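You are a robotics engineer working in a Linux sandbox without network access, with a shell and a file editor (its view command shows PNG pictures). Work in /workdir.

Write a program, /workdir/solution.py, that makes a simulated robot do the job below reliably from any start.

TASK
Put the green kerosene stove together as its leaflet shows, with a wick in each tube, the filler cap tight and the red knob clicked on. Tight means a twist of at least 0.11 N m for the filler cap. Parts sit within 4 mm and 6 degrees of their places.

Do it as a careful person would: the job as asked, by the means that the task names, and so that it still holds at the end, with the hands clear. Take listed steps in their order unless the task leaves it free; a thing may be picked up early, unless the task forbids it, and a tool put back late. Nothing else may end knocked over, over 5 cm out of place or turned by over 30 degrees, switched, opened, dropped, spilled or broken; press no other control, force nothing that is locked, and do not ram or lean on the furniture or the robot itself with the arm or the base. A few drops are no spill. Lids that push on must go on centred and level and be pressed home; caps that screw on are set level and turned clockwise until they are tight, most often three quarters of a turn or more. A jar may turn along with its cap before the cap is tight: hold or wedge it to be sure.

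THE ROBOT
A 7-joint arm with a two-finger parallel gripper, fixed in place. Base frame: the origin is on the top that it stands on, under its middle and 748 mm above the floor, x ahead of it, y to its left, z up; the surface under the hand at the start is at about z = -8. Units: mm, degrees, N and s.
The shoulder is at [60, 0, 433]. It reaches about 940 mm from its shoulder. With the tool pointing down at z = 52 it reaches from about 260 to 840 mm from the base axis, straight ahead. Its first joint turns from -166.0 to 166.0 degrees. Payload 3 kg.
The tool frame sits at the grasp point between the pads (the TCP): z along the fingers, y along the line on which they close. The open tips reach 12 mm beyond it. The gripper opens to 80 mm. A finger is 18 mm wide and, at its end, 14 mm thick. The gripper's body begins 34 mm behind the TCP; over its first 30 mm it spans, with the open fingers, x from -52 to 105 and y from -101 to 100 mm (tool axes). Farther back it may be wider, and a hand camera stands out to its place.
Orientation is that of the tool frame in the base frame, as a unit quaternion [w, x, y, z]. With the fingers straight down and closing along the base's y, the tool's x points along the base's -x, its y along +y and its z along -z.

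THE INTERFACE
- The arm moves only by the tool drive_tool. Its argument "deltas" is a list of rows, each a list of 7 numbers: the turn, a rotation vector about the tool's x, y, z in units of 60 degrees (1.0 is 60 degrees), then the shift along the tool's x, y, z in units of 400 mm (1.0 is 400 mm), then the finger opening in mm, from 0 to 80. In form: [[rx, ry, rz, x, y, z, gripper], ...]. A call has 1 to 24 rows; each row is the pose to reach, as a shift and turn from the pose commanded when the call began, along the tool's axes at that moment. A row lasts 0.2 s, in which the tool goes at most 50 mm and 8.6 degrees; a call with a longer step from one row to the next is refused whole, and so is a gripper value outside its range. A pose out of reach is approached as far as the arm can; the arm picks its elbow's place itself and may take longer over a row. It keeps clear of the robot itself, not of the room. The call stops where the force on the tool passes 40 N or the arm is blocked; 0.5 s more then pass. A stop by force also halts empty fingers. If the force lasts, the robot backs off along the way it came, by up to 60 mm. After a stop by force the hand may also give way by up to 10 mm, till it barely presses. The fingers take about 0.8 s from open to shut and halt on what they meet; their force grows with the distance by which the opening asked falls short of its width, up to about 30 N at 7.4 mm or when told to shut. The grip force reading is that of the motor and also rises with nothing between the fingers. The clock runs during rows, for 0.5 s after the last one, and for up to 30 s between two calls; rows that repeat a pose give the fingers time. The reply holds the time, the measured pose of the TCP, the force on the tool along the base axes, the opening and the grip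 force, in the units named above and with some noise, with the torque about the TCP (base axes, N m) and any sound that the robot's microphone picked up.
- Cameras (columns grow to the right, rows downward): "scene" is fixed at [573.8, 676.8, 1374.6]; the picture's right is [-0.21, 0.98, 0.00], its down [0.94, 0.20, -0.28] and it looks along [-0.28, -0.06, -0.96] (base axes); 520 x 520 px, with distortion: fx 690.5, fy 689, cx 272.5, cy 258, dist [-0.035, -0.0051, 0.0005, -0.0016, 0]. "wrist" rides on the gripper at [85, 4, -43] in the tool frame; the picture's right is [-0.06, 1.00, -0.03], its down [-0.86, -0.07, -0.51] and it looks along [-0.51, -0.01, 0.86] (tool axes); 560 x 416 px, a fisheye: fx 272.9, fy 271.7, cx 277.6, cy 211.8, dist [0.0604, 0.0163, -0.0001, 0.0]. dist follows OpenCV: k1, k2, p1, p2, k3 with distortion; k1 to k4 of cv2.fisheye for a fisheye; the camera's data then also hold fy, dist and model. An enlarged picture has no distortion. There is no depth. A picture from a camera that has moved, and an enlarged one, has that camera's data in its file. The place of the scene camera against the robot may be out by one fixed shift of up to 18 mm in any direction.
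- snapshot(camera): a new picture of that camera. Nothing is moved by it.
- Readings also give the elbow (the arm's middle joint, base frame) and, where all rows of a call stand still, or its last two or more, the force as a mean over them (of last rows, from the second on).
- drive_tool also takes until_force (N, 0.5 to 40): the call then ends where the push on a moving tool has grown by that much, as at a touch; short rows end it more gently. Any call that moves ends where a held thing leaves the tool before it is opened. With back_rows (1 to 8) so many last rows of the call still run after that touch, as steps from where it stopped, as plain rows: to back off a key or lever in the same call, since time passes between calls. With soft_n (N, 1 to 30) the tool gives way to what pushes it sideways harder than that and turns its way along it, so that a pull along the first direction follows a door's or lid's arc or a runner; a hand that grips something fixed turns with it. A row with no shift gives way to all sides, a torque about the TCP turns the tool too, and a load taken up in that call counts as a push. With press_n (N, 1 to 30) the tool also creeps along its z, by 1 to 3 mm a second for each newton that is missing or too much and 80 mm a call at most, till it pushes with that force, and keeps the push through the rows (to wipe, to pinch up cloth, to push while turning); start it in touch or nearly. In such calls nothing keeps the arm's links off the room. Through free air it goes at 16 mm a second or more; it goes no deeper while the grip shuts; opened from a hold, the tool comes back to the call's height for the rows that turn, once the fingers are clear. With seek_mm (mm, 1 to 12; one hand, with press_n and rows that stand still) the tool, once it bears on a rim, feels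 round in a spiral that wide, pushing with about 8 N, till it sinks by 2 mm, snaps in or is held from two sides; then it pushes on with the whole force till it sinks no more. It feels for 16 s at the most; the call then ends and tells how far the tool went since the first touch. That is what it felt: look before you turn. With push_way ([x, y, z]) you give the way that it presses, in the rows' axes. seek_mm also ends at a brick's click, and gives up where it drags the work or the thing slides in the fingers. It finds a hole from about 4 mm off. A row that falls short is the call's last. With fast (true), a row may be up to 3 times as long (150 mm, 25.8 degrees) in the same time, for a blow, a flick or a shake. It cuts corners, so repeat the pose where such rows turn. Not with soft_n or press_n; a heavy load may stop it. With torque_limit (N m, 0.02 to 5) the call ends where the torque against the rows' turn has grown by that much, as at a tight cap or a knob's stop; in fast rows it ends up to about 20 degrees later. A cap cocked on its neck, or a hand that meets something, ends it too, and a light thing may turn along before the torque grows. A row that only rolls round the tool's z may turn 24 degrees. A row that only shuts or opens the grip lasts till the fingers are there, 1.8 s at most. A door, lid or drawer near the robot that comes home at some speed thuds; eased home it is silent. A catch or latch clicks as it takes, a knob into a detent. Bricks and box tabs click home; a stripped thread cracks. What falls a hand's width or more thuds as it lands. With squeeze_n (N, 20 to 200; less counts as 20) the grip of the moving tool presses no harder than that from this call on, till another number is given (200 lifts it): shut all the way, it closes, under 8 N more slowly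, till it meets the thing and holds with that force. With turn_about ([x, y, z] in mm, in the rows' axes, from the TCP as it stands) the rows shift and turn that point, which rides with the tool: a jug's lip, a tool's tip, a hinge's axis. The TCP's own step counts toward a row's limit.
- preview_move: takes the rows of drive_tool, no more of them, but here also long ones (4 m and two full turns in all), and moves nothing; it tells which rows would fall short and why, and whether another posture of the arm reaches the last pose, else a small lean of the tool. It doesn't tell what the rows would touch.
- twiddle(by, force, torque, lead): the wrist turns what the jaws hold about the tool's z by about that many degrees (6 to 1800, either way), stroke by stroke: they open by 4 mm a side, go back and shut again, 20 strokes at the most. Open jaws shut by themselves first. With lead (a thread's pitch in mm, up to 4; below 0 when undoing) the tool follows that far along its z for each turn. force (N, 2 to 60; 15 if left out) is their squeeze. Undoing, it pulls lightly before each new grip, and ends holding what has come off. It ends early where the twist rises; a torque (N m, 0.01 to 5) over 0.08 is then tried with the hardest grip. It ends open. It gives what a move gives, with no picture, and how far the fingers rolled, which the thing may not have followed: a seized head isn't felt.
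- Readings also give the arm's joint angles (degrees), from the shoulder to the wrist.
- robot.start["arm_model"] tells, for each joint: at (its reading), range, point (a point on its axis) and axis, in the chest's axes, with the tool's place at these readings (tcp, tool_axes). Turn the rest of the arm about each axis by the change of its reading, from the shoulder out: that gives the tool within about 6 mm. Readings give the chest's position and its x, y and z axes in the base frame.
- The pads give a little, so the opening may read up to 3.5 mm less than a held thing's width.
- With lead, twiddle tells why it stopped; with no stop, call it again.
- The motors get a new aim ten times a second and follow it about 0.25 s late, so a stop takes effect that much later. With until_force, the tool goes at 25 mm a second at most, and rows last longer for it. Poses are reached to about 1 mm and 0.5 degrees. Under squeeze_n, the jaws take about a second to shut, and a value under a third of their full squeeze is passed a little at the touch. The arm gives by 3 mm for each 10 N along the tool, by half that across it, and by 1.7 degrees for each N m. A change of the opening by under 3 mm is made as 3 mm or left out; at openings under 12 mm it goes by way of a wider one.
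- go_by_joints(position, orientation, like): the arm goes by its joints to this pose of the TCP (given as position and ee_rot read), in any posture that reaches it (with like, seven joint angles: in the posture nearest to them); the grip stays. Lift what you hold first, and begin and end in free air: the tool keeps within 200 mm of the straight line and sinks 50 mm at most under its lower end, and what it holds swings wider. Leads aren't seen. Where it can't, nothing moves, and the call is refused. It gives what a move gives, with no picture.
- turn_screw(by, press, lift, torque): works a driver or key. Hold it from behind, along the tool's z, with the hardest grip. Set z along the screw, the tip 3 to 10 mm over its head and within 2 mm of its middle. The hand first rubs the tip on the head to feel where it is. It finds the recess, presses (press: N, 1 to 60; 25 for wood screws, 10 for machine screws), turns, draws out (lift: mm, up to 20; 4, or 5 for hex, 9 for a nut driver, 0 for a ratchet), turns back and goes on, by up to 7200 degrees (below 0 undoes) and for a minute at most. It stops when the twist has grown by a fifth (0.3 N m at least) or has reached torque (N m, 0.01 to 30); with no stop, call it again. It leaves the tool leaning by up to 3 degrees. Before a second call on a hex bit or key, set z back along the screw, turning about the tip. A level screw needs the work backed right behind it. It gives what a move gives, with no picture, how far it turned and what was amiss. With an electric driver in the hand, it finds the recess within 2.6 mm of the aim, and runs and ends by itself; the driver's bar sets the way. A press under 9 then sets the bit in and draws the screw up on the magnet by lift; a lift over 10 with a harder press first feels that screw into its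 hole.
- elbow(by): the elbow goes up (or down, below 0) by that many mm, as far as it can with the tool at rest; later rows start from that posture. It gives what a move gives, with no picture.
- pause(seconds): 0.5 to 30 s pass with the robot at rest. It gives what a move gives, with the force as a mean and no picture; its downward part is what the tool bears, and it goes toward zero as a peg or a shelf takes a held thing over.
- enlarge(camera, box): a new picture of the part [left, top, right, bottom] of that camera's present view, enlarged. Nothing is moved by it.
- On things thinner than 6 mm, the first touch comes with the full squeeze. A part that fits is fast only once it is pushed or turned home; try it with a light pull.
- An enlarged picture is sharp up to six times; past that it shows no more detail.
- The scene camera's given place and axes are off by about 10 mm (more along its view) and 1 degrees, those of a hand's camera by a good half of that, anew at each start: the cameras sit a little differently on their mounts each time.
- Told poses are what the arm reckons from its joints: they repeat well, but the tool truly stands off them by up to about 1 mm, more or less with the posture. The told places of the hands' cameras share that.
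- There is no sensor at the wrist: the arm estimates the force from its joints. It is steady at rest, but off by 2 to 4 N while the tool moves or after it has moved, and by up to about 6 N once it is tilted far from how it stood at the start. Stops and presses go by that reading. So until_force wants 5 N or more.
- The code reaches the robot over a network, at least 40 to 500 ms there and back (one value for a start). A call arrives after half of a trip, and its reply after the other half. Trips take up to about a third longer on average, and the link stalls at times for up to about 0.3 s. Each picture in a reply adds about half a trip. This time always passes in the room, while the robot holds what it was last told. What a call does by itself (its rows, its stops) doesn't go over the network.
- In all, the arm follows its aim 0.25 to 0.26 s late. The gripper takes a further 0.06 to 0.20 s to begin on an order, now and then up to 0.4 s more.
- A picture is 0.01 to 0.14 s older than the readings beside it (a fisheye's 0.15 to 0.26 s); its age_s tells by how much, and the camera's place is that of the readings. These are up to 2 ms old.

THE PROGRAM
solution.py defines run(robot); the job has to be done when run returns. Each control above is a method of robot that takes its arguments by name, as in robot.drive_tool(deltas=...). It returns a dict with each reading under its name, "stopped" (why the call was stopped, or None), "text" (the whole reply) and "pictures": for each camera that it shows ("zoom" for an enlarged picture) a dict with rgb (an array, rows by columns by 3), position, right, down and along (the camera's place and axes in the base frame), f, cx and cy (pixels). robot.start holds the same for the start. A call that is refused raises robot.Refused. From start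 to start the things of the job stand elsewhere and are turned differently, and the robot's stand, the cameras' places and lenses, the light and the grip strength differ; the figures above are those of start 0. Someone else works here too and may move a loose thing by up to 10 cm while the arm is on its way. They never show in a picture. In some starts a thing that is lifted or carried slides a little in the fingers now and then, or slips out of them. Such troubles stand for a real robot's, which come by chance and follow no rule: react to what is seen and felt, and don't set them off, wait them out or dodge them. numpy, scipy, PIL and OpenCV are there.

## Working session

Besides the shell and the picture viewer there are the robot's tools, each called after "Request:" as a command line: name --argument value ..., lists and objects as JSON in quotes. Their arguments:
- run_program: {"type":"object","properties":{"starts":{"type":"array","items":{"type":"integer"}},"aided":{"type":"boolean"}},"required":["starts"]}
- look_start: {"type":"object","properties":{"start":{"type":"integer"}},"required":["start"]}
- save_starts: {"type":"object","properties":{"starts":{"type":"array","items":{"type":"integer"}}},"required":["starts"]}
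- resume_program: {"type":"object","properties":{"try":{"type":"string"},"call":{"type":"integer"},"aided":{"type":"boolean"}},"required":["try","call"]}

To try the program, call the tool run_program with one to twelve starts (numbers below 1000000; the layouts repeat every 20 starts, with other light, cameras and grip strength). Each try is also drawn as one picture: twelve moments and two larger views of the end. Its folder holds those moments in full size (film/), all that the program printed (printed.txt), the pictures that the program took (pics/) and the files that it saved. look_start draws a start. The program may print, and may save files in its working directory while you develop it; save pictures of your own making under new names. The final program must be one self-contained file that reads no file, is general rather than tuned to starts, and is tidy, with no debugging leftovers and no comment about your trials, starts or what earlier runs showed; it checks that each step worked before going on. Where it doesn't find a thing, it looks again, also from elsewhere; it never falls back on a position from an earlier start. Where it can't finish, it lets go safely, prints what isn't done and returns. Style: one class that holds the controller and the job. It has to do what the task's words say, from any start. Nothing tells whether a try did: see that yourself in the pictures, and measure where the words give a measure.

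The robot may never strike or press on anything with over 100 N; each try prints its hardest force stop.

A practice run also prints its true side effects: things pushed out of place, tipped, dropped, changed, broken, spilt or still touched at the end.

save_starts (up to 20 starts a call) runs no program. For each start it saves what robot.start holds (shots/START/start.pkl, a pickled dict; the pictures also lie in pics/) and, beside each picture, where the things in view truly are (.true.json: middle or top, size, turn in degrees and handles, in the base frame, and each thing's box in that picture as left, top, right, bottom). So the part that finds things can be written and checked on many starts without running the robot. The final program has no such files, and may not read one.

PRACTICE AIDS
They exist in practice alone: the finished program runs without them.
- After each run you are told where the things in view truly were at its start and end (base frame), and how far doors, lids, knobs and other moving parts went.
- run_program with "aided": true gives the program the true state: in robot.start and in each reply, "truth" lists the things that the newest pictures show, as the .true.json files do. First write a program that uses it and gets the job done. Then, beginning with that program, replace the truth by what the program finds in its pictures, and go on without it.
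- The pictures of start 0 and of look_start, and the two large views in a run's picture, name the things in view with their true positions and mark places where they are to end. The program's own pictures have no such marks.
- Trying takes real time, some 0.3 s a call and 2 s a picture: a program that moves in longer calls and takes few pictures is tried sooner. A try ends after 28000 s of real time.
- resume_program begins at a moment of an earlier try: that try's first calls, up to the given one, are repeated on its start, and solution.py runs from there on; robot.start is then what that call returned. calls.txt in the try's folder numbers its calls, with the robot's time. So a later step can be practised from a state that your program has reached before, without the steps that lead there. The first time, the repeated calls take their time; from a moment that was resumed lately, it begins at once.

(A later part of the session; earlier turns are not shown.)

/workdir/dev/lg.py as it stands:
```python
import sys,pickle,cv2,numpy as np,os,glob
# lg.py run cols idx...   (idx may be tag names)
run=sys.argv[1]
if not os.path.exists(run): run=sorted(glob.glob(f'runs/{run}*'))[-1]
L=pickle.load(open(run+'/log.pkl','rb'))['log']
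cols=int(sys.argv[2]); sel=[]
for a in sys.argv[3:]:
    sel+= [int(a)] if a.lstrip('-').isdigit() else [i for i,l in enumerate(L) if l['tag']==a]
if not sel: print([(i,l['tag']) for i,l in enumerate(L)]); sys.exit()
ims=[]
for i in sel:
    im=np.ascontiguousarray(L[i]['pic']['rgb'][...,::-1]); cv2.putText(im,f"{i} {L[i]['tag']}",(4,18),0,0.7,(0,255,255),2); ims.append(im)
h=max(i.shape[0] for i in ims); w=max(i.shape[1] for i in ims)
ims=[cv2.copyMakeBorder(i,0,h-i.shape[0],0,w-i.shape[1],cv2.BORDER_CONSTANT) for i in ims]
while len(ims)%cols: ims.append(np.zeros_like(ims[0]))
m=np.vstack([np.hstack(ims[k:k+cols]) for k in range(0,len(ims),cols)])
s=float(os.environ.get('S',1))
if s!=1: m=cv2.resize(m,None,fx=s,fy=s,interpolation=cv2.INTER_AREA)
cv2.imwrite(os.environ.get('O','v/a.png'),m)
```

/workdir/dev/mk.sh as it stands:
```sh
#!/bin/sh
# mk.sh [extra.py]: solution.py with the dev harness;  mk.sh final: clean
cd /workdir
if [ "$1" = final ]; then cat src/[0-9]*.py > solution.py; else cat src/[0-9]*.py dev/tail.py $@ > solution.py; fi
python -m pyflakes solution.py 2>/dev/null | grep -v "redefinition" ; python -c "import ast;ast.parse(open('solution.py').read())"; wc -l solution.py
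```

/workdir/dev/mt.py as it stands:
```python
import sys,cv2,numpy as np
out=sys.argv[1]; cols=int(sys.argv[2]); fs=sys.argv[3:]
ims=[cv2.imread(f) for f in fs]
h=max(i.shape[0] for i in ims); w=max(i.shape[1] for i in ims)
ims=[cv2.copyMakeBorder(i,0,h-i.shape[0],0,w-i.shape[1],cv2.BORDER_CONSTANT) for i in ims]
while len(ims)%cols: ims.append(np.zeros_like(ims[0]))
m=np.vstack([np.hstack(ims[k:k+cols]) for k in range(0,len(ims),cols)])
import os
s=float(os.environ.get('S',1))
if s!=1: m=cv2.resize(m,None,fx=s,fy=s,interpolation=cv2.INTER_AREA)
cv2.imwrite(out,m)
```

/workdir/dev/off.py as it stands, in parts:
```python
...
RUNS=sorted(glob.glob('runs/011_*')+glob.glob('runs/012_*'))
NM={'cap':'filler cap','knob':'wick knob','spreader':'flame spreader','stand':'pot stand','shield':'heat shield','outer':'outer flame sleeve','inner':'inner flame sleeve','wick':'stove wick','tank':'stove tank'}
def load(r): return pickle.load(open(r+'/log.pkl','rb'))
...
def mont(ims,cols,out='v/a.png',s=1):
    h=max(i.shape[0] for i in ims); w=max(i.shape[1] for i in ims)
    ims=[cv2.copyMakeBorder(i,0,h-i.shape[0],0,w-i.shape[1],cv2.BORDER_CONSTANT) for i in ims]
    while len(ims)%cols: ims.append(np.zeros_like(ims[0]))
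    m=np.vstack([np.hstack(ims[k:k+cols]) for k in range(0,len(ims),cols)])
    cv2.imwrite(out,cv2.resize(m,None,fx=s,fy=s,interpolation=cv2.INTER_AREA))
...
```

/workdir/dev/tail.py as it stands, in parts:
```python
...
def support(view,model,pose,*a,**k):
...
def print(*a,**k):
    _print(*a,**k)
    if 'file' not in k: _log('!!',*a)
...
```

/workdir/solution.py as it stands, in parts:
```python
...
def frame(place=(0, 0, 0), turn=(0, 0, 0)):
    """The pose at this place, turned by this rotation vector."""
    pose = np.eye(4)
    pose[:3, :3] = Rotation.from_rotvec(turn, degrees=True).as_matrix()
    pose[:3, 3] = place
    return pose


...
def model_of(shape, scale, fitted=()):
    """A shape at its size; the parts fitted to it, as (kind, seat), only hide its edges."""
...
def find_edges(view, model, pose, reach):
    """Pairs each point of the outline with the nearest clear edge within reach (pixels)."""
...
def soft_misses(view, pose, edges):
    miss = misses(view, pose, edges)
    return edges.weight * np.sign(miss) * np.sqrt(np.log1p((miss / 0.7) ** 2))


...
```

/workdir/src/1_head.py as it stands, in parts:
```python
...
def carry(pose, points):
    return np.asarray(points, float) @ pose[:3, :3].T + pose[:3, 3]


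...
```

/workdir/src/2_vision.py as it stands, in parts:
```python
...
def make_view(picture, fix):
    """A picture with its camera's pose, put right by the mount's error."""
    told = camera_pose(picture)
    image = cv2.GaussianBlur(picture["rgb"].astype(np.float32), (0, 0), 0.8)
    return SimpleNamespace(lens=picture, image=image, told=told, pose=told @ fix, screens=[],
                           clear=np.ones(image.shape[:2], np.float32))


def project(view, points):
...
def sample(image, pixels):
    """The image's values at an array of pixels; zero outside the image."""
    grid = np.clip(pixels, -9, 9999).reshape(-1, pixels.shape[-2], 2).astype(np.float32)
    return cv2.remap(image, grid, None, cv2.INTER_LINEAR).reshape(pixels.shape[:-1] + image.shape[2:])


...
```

Request:
run_program --starts '[10]' --aided true

```text
start 10: the program ran to its end; ended at 56 s after 31 calls; force stops 0; side effects: none; picture: runs/014_start10/film.png
truly, at the start (base frame, mm): stove tank middle [415.0, 299.0, 49.0], turned 99.0 degrees; stove wick middle [562.0, 485.0, 25.0], turned -165.0 degrees; stove wick middle [524.0, 477.0, 25.0], turned -122.0 degrees; stove wick middle [554.0, 523.0, 25.0], turned 91.0 degrees; stove wick middle [516.0, 515.0, 25.0], turned 4.0 degrees; stove wick middle [547.0, 561.0, 25.0], turned -168.0 degrees; stove wick middle [508.0, 553.0, 25.0], turned -88.0 degrees; inner flame sleeve middle [501.0, 633.0, 34.0], turned 25.0 degrees; outer flame sleeve middle [303.0, 662.0, 41.0], turned 31.0 degrees; flame spreader middle [536.0, -49.0, 8.0], turned -42.0 degrees; heat shield middle [335.0, 24.0, 48.0], turned 9.0 degrees; pot stand middle [364.0, 508.0, 61.0], turned 94.0 degrees; filler cap middle [556.0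, 129.0, 2.0], turned 19.0 degrees; wick knob middle [558.0, 177.0, 3.0], turned -103.0 degrees
truly, at the end (base frame, mm): stove tank middle [415.0, 299.0, 49.0], turned 99.0 degrees; stove wick middle [562.0, 485.0, 25.0], turned -165.0 degrees; stove wick middle [524.0, 477.0, 25.0], turned -122.0 degrees; stove wick middle [554.0, 523.0, 25.0], turned 91.0 degrees; stove wick middle [516.0, 515.0, 25.0], turned 4.0 degrees; stove wick middle [547.0, 561.0, 25.0], turned -168.0 degrees; stove wick middle [508.0, 553.0, 25.0], turned -88.0 degrees; inner flame sleeve middle [501.0, 633.0, 34.0], turned 25.0 degrees; outer flame sleeve middle [303.0, 662.0, 41.0], turned 31.0 degrees; flame spreader middle [536.0, -49.0, 8.0], turned -42.0 degrees; heat shield middle [335.0, 24.0, 48.0], turned 9.0 degrees; pot stand middle [364.0, 508.0, 61.0], turned 94.0 degrees; filler cap middle [556.0, 129.0, 2.0], turned 19.0 degrees; wick knob middle [558.0, 177.0, 3.0], turned -103.0 degrees; plunger middle [339.0, -121.0, 55.0], turned 98.0 degrees; barrel lid middle [499.0, -138.0, 5.0], turned 93.0 degrees
```

```bash
cd /workdir && grep -v settle runs/014_start10/dev.txt | sed 's/F \[[^]]*\] Mz [^ ]* g [^ ]* [^ ]*//' | cut -c1-520; cat > dev/t_x.py <<'E'
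from pv import *
L=load('runs/014_start10')['pics']; ims=[]
for n,l in enumerate(L[1:5]):
    p=dict(l['pic']); p['rgb']=cv2.imdecode(p['rgb'],1); v=make_view(p,np.eye(4)); T=pickle.loads(l['state'])['tool']
    a,z=np.meshgrid(np.arange(-140,140,1/3),np.arange(-190,50,1/3)); P=np.dstack([a*(n%2==0),a*(n%2==1),z])
    im=np.uint8(sample(p['rgb'].astype(np.float32),project(v,carry(T,P))))[...,::-1].copy()
    for x in range(-140,140,20): cv2.line(im,(3*(x+140),0),(3*(x+140),720),(0,200,200),1); cv2.putText(im,str(x),(3*(x+140)+2,712),0,.4,(0,255,255))
    for x in range(-180,50,20): cv2.line(im,(0,3*(x+190)),(840,3*(x+190)),(0,200,200),1); cv2.putText(im,str(x),(2,3*(x+190)-2),0,.4,(0,255,255))
    ims.append(im)
mont(ims,2)
E
python dev/t_x.py
```

```text
2 t2 rise  [514.6 219.5 420.3] h-0  el756,1 j24,-7,1,26
3 t4   [429.2 400.3 429.5] h-33  el755,7 j32,-5,15,77
8 t12   [429.4 400.5 429.8] h57  el755,6 j34,-5,12,-13
12 t19   [429.7 399.5 430.3] h147  el755,4 j37,-5,10,-103
17 t27   [430.3 400.2 430. ] h-123  el755,3 j40,-5,7,-193
19 t32   [ 99.7 500.9 300.1] h90  el743,-13 j51,4,34,-2
20 t34  elbow [ 99.8 500.8 300.1] h90  el743,-13 j51,4,34,-2 out of reach, approached as far as the arm can: row 1
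21 t39   [100.2 500.6 299.8] h-97  el743,-18 j41,5,44,-174
22 t41   [ 99.8 499.5 300. ] h-90  el744,-17 j40,4,45,-181
23 t42  elbow [ 99.8 499.5 300. ] h-90  el744,-17 j40,4,45,-181 out of reach, approached as far as the arm can: row 1
24 t43   [101.  500.6 251.4] h-90  el729,-39 j48,12,36,-176
25 t47   [100.3 500.3 300.2] h-170  el744,-12 j52,4,33,-103
26 t52   [449.7  99.9 300.5] h20  el759,16 j2,-13,13,-9
27 t54   [450.1  99.8 300.4] h20  el759,16 j2,-13,13,-9
28 t55  go_by_joints [450.1  99.8 300.4] h20  el759,5 j10,-12,4,-7
29 preview_move would fall short: row 1 (row 1: the arm would meet the robot's body; short by 146.0 mm and 10.0 degrees; no clear posture reaches the last pose from here)
30 preview_move would fall short: row 1 (row 1: the arm is stretched; short by 87.0 mm and 4.0 degrees; no clear posture reaches the last pose from here)
31 preview_move every row is in reach
dict_keys(['stopped', 'text', 'every row is in reach', 'truth', 'pictures']) dict_keys(['stopped', 'text', 'time', 'position', 'ee_rot', 'contact_force', 'ft_torque', 'finger_gap', 'finger_force', 'joint angles', 'elbow', 'chest position', 'chest axes', 'truth', 'pictures'])
real 48.840693950653076 cpu 0.513371084
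```

View /workdir/v/a.png

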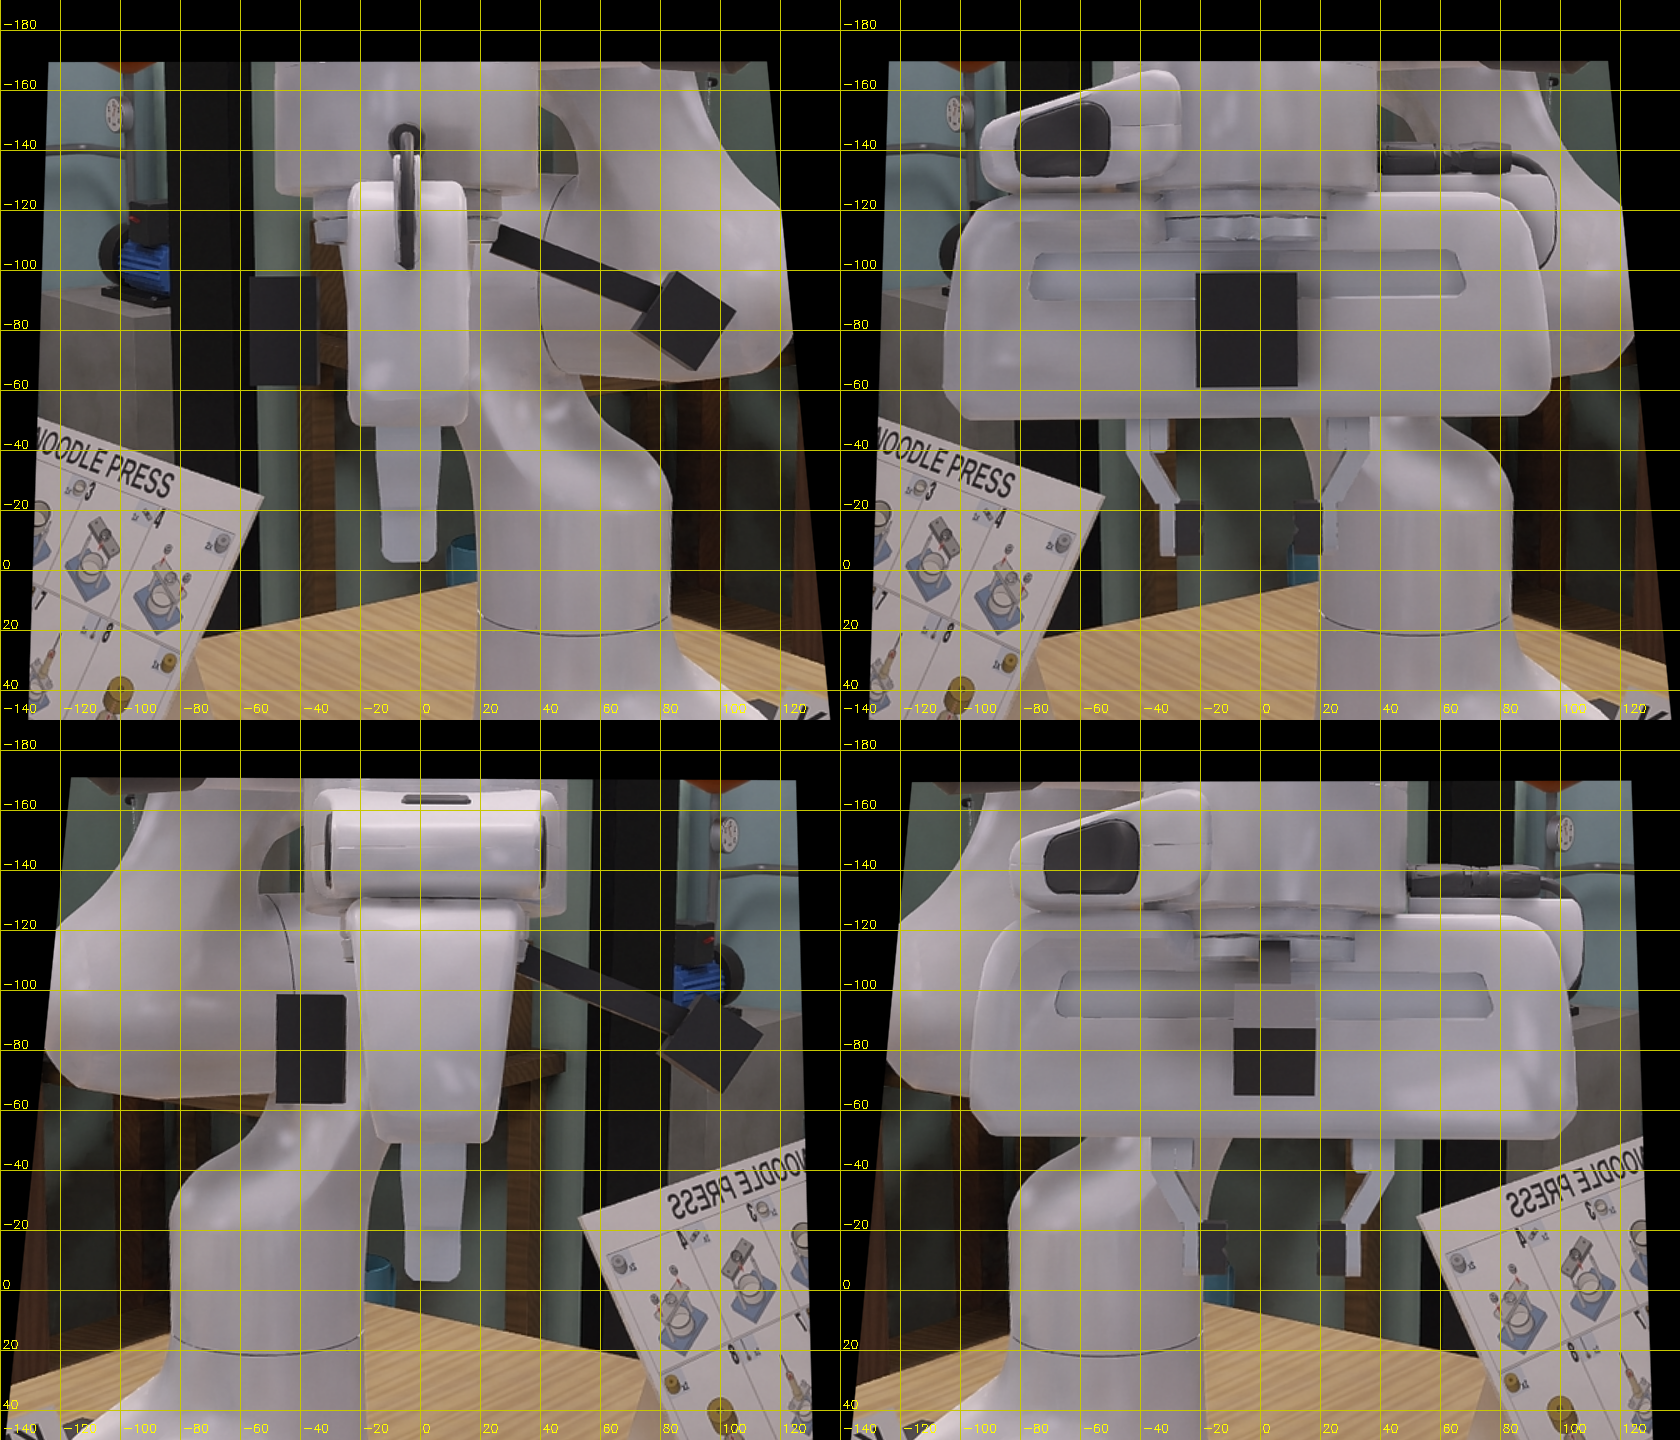

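```bash
cd /workdir
cat > dev/t_x.py <<'E'
from pv import *
CAL=pickle.load(open('dev/cal.pkl','rb'))
for k in ('outer','shield','inner'):
  for r in RUNS[:9 if k=='outer' else 4]:
    D=load(r); fix,tank,s=CAL[r]
    t=D['T'][NM[k]][0]; X=np.array(t['centre'])
    v=[make_view(l['pic'],fix) for l in D['log'] if l['tag']==NM[k]][0]
    m=model_of(k,s); p0=frame(np.r_[X[:2],tank[2,3]],(0,0,t['yaw']))
    def P(x):
        A=frame((x[0],x[1],0)); A[:2,:2]=np.eye(2)*(1+x[4]/100)+np.array([[x[2],x[3]],[x[3],-x[2]]])/100; return p0@A
    best=None
    for e0 in ([0,0],[1,0],[-1,0],[0,1],[0,-1]):
        x=np.r_[0,0,e0,0.]
        for reach in(5,4,3,2,2):
            e=find_edges(v,m,P(x),reach); x=least_squares(lambda x:soft_misses(v,P(x),e),x).x
        q=support(v,m,P(x))
        if best is None or q>best[0]: best=q,x
    print(k,r[-2:],'%.2f'%best[0],best[1])
E
python dev/t_x.py; K=4 C=75 ALL=1 python dev/pv.py 013_start30 2 44; O=v/b.png python dev/lg.py 009 2 2 8; python dev/mt.py v/a.png 2 v/a.png v/b.png; python - <<'E'
import cv2,numpy as np
a=cv2.imread('/workdir/v/a.png'); cv2.imwrite('/workdir/v/a.png',np.hstack([a[:,:600],a[:,1200:2320]]))
E
```

```text
outer 20 0.99 [-0.57 -0.4  -0.01 -0.03 -1.52]
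outer 21 0.95 [-0.5  -0.37  0.06 -0.02 -1.48]
outer 22 0.97 [-1.39 -0.4   0.04 -0.01 -1.15]
outer 23 0.97 [-0.43  0.2   0.01  0.05 -1.44]
outer 24 0.98 [-0.3   0.62 -0.05  0.02 -1.52]
outer 25 0.99 [ 0.16 -0.12 -0.    0.04 -1.3 ]
outer 26 0.97 [-0.42  0.21  0.04 -0.04 -1.28]
outer 27 0.96 [ 0.37  0.14 -0.   -0.02 -1.69]
outer 28 0.68 [ 0.36  0.27  0.21 -1.   -0.52]
shield 20 0.99 [-0.05 -0.66 -0.03  0.02 -0.06]
shield 21 0.95 [ 0.31 -0.97 -0.02 -0.01  0.14]
shield 22 1.00 [-0.69 -0.6  -0.    0.02  0.01]
shield 23 0.96 [ 0.74 -0.76  0.03  0.04  0.  ]
inner 20 0.98 [ 0.69  0.42 -0.04 -0.01 -0.24]
inner 21 0.98 [ 0.93  0.46  0.03  0.03 -0.19]
inner 22 0.94 [-0.32 -0.84 -0.06  0.04  0.12]
inner 23 0.88 [-0.15  1.21 -0.06 -0.01  0.07]
```

View /workdir/v/a.png

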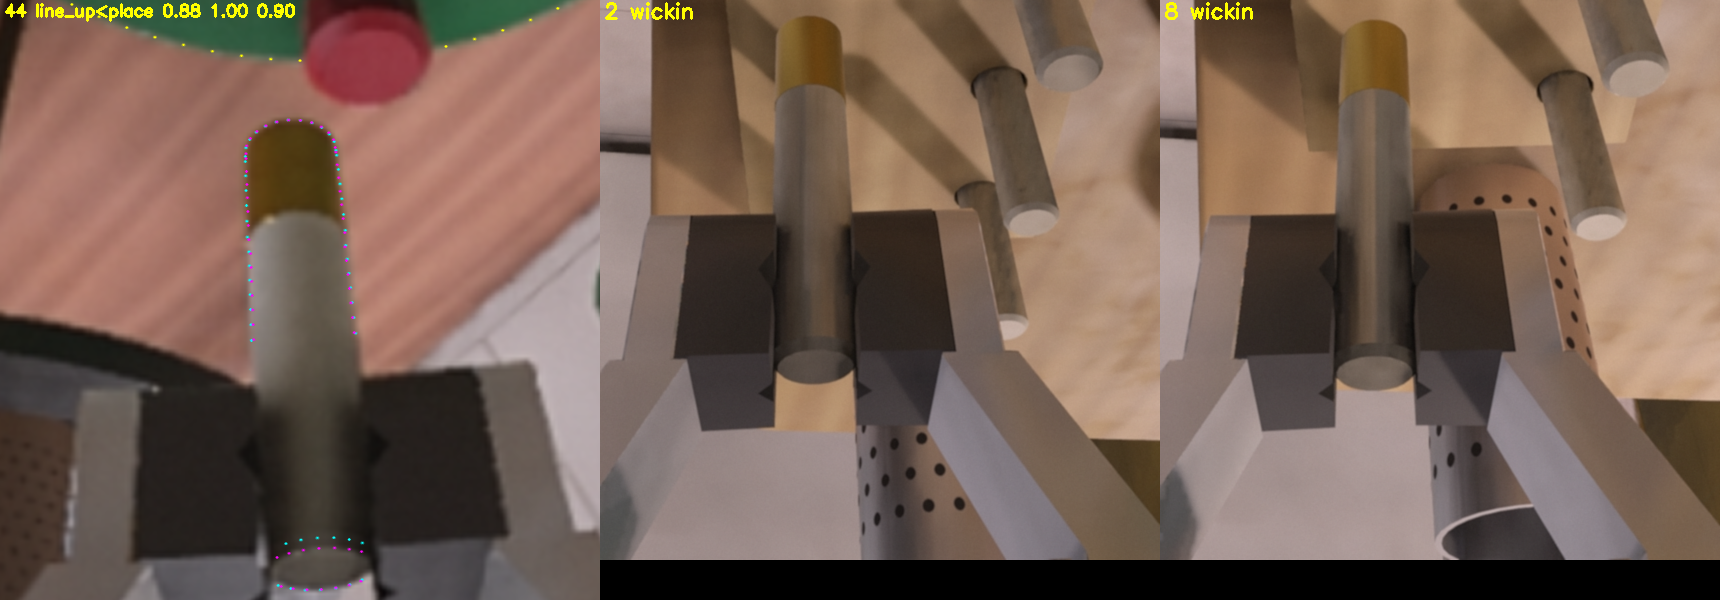

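```bash
cd /workdir && cat dev/mk.sh && wc src/* dev/tail.py && cat src/1_head.py
```

```text
#!/bin/sh
# mk.sh [extra.py]: solution.py with the dev harness;  mk.sh final: clean
cd /workdir
if [ "$1" = final ]; then cat src/[0-9]*.py > solution.py; else cat src/[0-9]*.py dev/tail.py $@ > solution.py; fi
python -m pyflakes solution.py 2>/dev/null | grep -v "redefinition" ; python -c "import ast;ast.parse(open('solution.py').read())"; wc -l solution.py
  191  1094  8143 src/1_head.py
  363  2336 18382 src/2_vision.py
  442  2368 21985 src/3_job.py
   70   255  4247 dev/tail.py
 1066  6053 52757 total
"""Puts the kerosene stove together in the leaflet's order.

Lengths are in mm and angles in degrees; a pose is a 4 x 4 matrix in the base frame.
"""
from itertools import product
from types import SimpleNamespace

import cv2
import numpy as np
from numpy.linalg import inv, norm
from scipy.optimize import least_squares
from scipy.spatial.transform import Rotation


def polar(radius, angle):
    return radius * np.array([np.cos(np.radians(angle)), np.sin(np.radians(angle))])


def drum(radius, low, high, edges, at=(0.0, 0.0), bore=0.0):
    """An upright cylinder. Edges names what shows: (t)op, (f)oot, (s)ides, the bore's (T)op and (F)oot."""
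    return SimpleNamespace(radius=radius, low=low, high=high, edges=edges, at=np.array(at), bore=bore)


def grasp(tips, width, aside=0.0, floor=0.0):
    """How high the finger tips hold a part, across what width, how far off its axis,
    and how low they may go on the stove."""
    return SimpleNamespace(tips=tips, width=width, aside=aside, floor=floor)


# The stove at its nominal size; each part's origin is the middle of its foot.
TUBES = [polar(34.43, 60 * k) for k in range(6)]
SOCKETS = [polar(88, 90 + 120 * k) for k in range(3)]
NECK = polar(86, -90)
SPINDLE = polar(86.7, 30)
HOLDER_FLOOR = 5.8
SHAPES = {
    "tank": [drum(107.1, 0, 56.3, "t"), drum(61.0, 60, 67.6, "t"), drum(56.9, 60, 71.5, "t"),
             drum(45.2, 72, 79.2, "t"), drum(43.0, 72, 83.5, "t"),
             drum(20.5, 84, 98.5, "t"), drum(16.9, 84, 103.4, "t"),
             drum(10.6, 60, 72.4, "t", NECK), drum(8.24, 73, 73.65, "t", NECK),
             drum(2.93, 60, 77.7, "t", SPINDLE)]
            + [d for at in TUBES for d in (drum(7.77, 84, 115.6, "t", at), drum(5.98, 114, 114.6, "t", at))]
            + [d for at in SOCKETS for d in (drum(8.9, 60, 75.6, "t", at), drum(5.03, 73, 73.5, "t", at))],
    "cap": [drum(14.9, 0, 14.0, "tfs"), drum(12.9, 14, 16.0, "t")],
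    "knob": [drum(13.2, 0, 14.0, "f"), drum(13.45, 14, 14.7, "t"), drum(10.45, 14.7, 17.8, "t")],
    "wick": [drum(5.45, 0.5, 15.0, "fs"), drum(5.3, 15, 53.2, "ts")],
    "stored wick": [drum(6.4, 0, 20.2, "t"), drum(5.3, 20.2, 53.2, "ts")],
    "inner": [drum(22.6, 0, 84.8, "tfsTF", bore=20.9)],
    "spreader": [drum(20.0, 0, 8.0, ""), drum(28.8, 8, 10.0, "t"), drum(27.95, 10, 11.8, "t"),
                 drum(7.5, 12, 26.9, "ts"), drum(6.5, 26.9, 27.85, "t")],
    "outer": [drum(47.9, 0, 100.0, "tfsTF", bore=46.1)],
    "shield": [drum(63.9, 0, 114.6, "tfsTF", bore=62.0)],
    "stand": [drum(96.55, 121, 130, "tfTF", bore=75.6)] + [drum(4.0, 2, 121, "fs", at) for at in SOCKETS],
}
BARS = [(np.r_[polar(44, a) + polar(side, a + 90), 143], np.r_[polar(94, a) + polar(side, a + 90), 143])
        for a in (90, 210, 330) for side in (-3, 3)]
RIMS = {"tank": [(107.1, 56.3), (61, 67.6)], "cap": [(14.2, 14.5)], "knob": [(13.3, 14.5)],
        "stored wick": [(5.3, 53.0)], "inner": [(22.8, 84.8)], "spreader": [(28.7, 10)],
        "outer": [(48.1, 100)], "shield": [(64.1, 114.6)], "stand": [(96.55, 128), (75.6, 126)]}
GRASPS = {"cap": grasp(6.5, 29.4, floor=73), "knob": grasp(7, 26.4, floor=72.5), "wick": grasp(38, 10.6, floor=117),
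          "inner": grasp(67, 45.2, floor=139), "spreader": grasp(14, 15), "outer": grasp(91, 1.8, 47, floor=172.7),
          "shield": grasp(105, 1.9, 63, floor=173), "stand": grasp(118, 21, 86.1, floor=176)}

# The leaflet's steps: each part and its seat in the tank's frame.
STEPS = ([("cap", (*NECK, 63.5)), ("knob", (*SPINDLE, 66))] + [("wick", (*at, 83.5)) for at in TUBES]
         + [("inner", (0, 0, 83.5)), ("spreader", (0, 0, 159.3)), ("outer", (0, 0, 71.5)),
            ("shield", (0, 0, 60)), ("stand", (0, 0, 60))])
# How far over its seat a part is still clear of everything, and how far over it the first touch may come.
ENTRIES = {"cap": (17, 6), "knob": (17, 8), "wick": (37, 2), "inner": (59, 2), "spreader": (15, 2),
           "outer": (20, 2), "shield": (20, 2), "stand": (22, 2.5)}
NAMES = {"cap": "filler cap", "knob": "red knob", "wick": "wick", "inner": "inner sleeve", "spreader": "spreader",
         "outer": "outer sleeve", "shield": "heat shield", "stand": "pot stand", "tank": "tank"}

SHOULDER = np.array([60.0, 0.0, 433.0])
ARM_LENGTH = 706


# ---------------------------------------------------------------- geometry

def wrap(angle):
    return (angle + 180) % 360 - 180


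def unit(v):
    return v / np.maximum(norm(v, axis=-1, keepdims=True), 1e-9)


def bearing(v):
    return float(np.degrees(np.arctan2(v[1], v[0])))


def frame(place=(0, 0, 0), turn=(0, 0, 0)):
    """The pose at this place, turned by this rotation vector."""
    pose = np.eye(4)
    pose[:3, :3] = Rotation.from_rotvec(turn, degrees=True).as_matrix()
    pose[:3, 3] = place
    return pose


def spin(angle):
    return frame(turn=(0, 0, angle))


def turn_of(pose):
    return Rotation.from_matrix(pose[:3, :3]).as_rotvec(degrees=True)


def tilt_of(pose):
    return float(np.degrees(np.arccos(np.clip(pose[2, 2], -1, 1))))


def carry(pose, points):
    return np.asarray(points, float) @ pose[:3, :3].T + pose[:3, 3]


def raised(pose, by):
    return frame((0, 0, by)) @ pose


def at_least(pose, height):
    return raised(pose, max(0, height - pose[2, 3]))


def apart(one, other):
    return float(norm(one[:3, 3] - other[:3, 3]))


def turned(offsets, angle):
    return np.array(offsets) @ spin(angle)[:2, :2].T


# ---------------------------------------------------------------- the arm and the hand

def downward(place, heading, pitch=0.0, roll=0.0):
    """The tool with its fingers down and leaning towards the heading by the pitch; its camera trails."""
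    pose = frame(place)
    pose[:3, :3] = Rotation.from_euler("ZYX", [heading, -pitch, roll], degrees=True).as_matrix() * [-1, 1, -1]
    return pose


def heading_of(tool):
    return bearing([tool[1, 1] - tool[0, 0], -tool[0, 1] - tool[1, 0]])


def azimuth(place):
    return bearing(place[:2] - SHOULDER[:2])


def wrist_turn(tool):
    """About how far the last joint stands from the middle of its range."""
    return wrap(heading_of(tool) - azimuth(tool[:3, 3]) - 45)


def reachable(tool):
    shoulder = carry(inv(tool), SHOULDER)
    return np.hypot(norm(shoulder[:2]) - 88, shoulder[2] + 207) < ARM_LENGTH and abs(wrist_turn(tool)) < 150


def straight_path(start, end, step):
    """Poses along a straight line, turning the way that the last joint's range allows."""
    swing = wrist_turn(end) - wrist_turn(start) + wrap(azimuth(end[:3, 3]) - azimuth(start[:3, 3]))
    first, last = [turn_of(inv(downward((0, 0, 0), heading_of(p))) @ p) for p in (start, end)]
    count = int(max(apart(start, end) / step, np.hypot(swing, norm(last - first)) / 7.2)) + 1
    return [downward((1 - t) * start[:3, 3] + t * end[:3, 3], heading_of(start) + t * swing)
            @ frame(turn=(1 - t) * first + t * last) for t in np.arange(1, count + 1) / count]


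def finger_boxes(opening):
    """The fingers as boxes (middle, half size) in the tool's frame."""
    return [box for side in (-1, 1) for box in (((0, side * (opening / 2 + 7), 3), (9, 7, 9)),
                                                ((0, side * (opening / 2 + 13), -11), (10, 9, 5)),
                                                ((0, side * (opening / 2 + 20), -25), (10, 9, 9)))]


def room_for_hand(tool, opening, points):
    """How far the hand stays from the points; the body counts with a margin that the fingers don't need."""
    local = carry(inv(tool), points)
    forearm = np.r_[88 * unit(carry(inv(tool), SHOULDER)[:2]), -240]
    body = [((0, 0, -74), (30, 101, 40)), ((30, 0, -72), (82, 24, 40)), ((0, 0, -190), (55, 55, 90)),
            (forearm, (55, 55, 90))]
    room = 99.0
    for boxes, margin in ((finger_boxes(opening), 0), (body, 4)):
        for middle, half in boxes:
            room = min(room, (np.abs(local - middle) - half).max(1).min(initial=99) - margin)
    return room


def columns(tops, floor):
    """Fills the space under these points, as the hand comes from above."""
    points = np.vstack([tops - [0, 0, depth] for depth in range(0, 300, 15)])
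    return points[points[:, 2] > floor]
```

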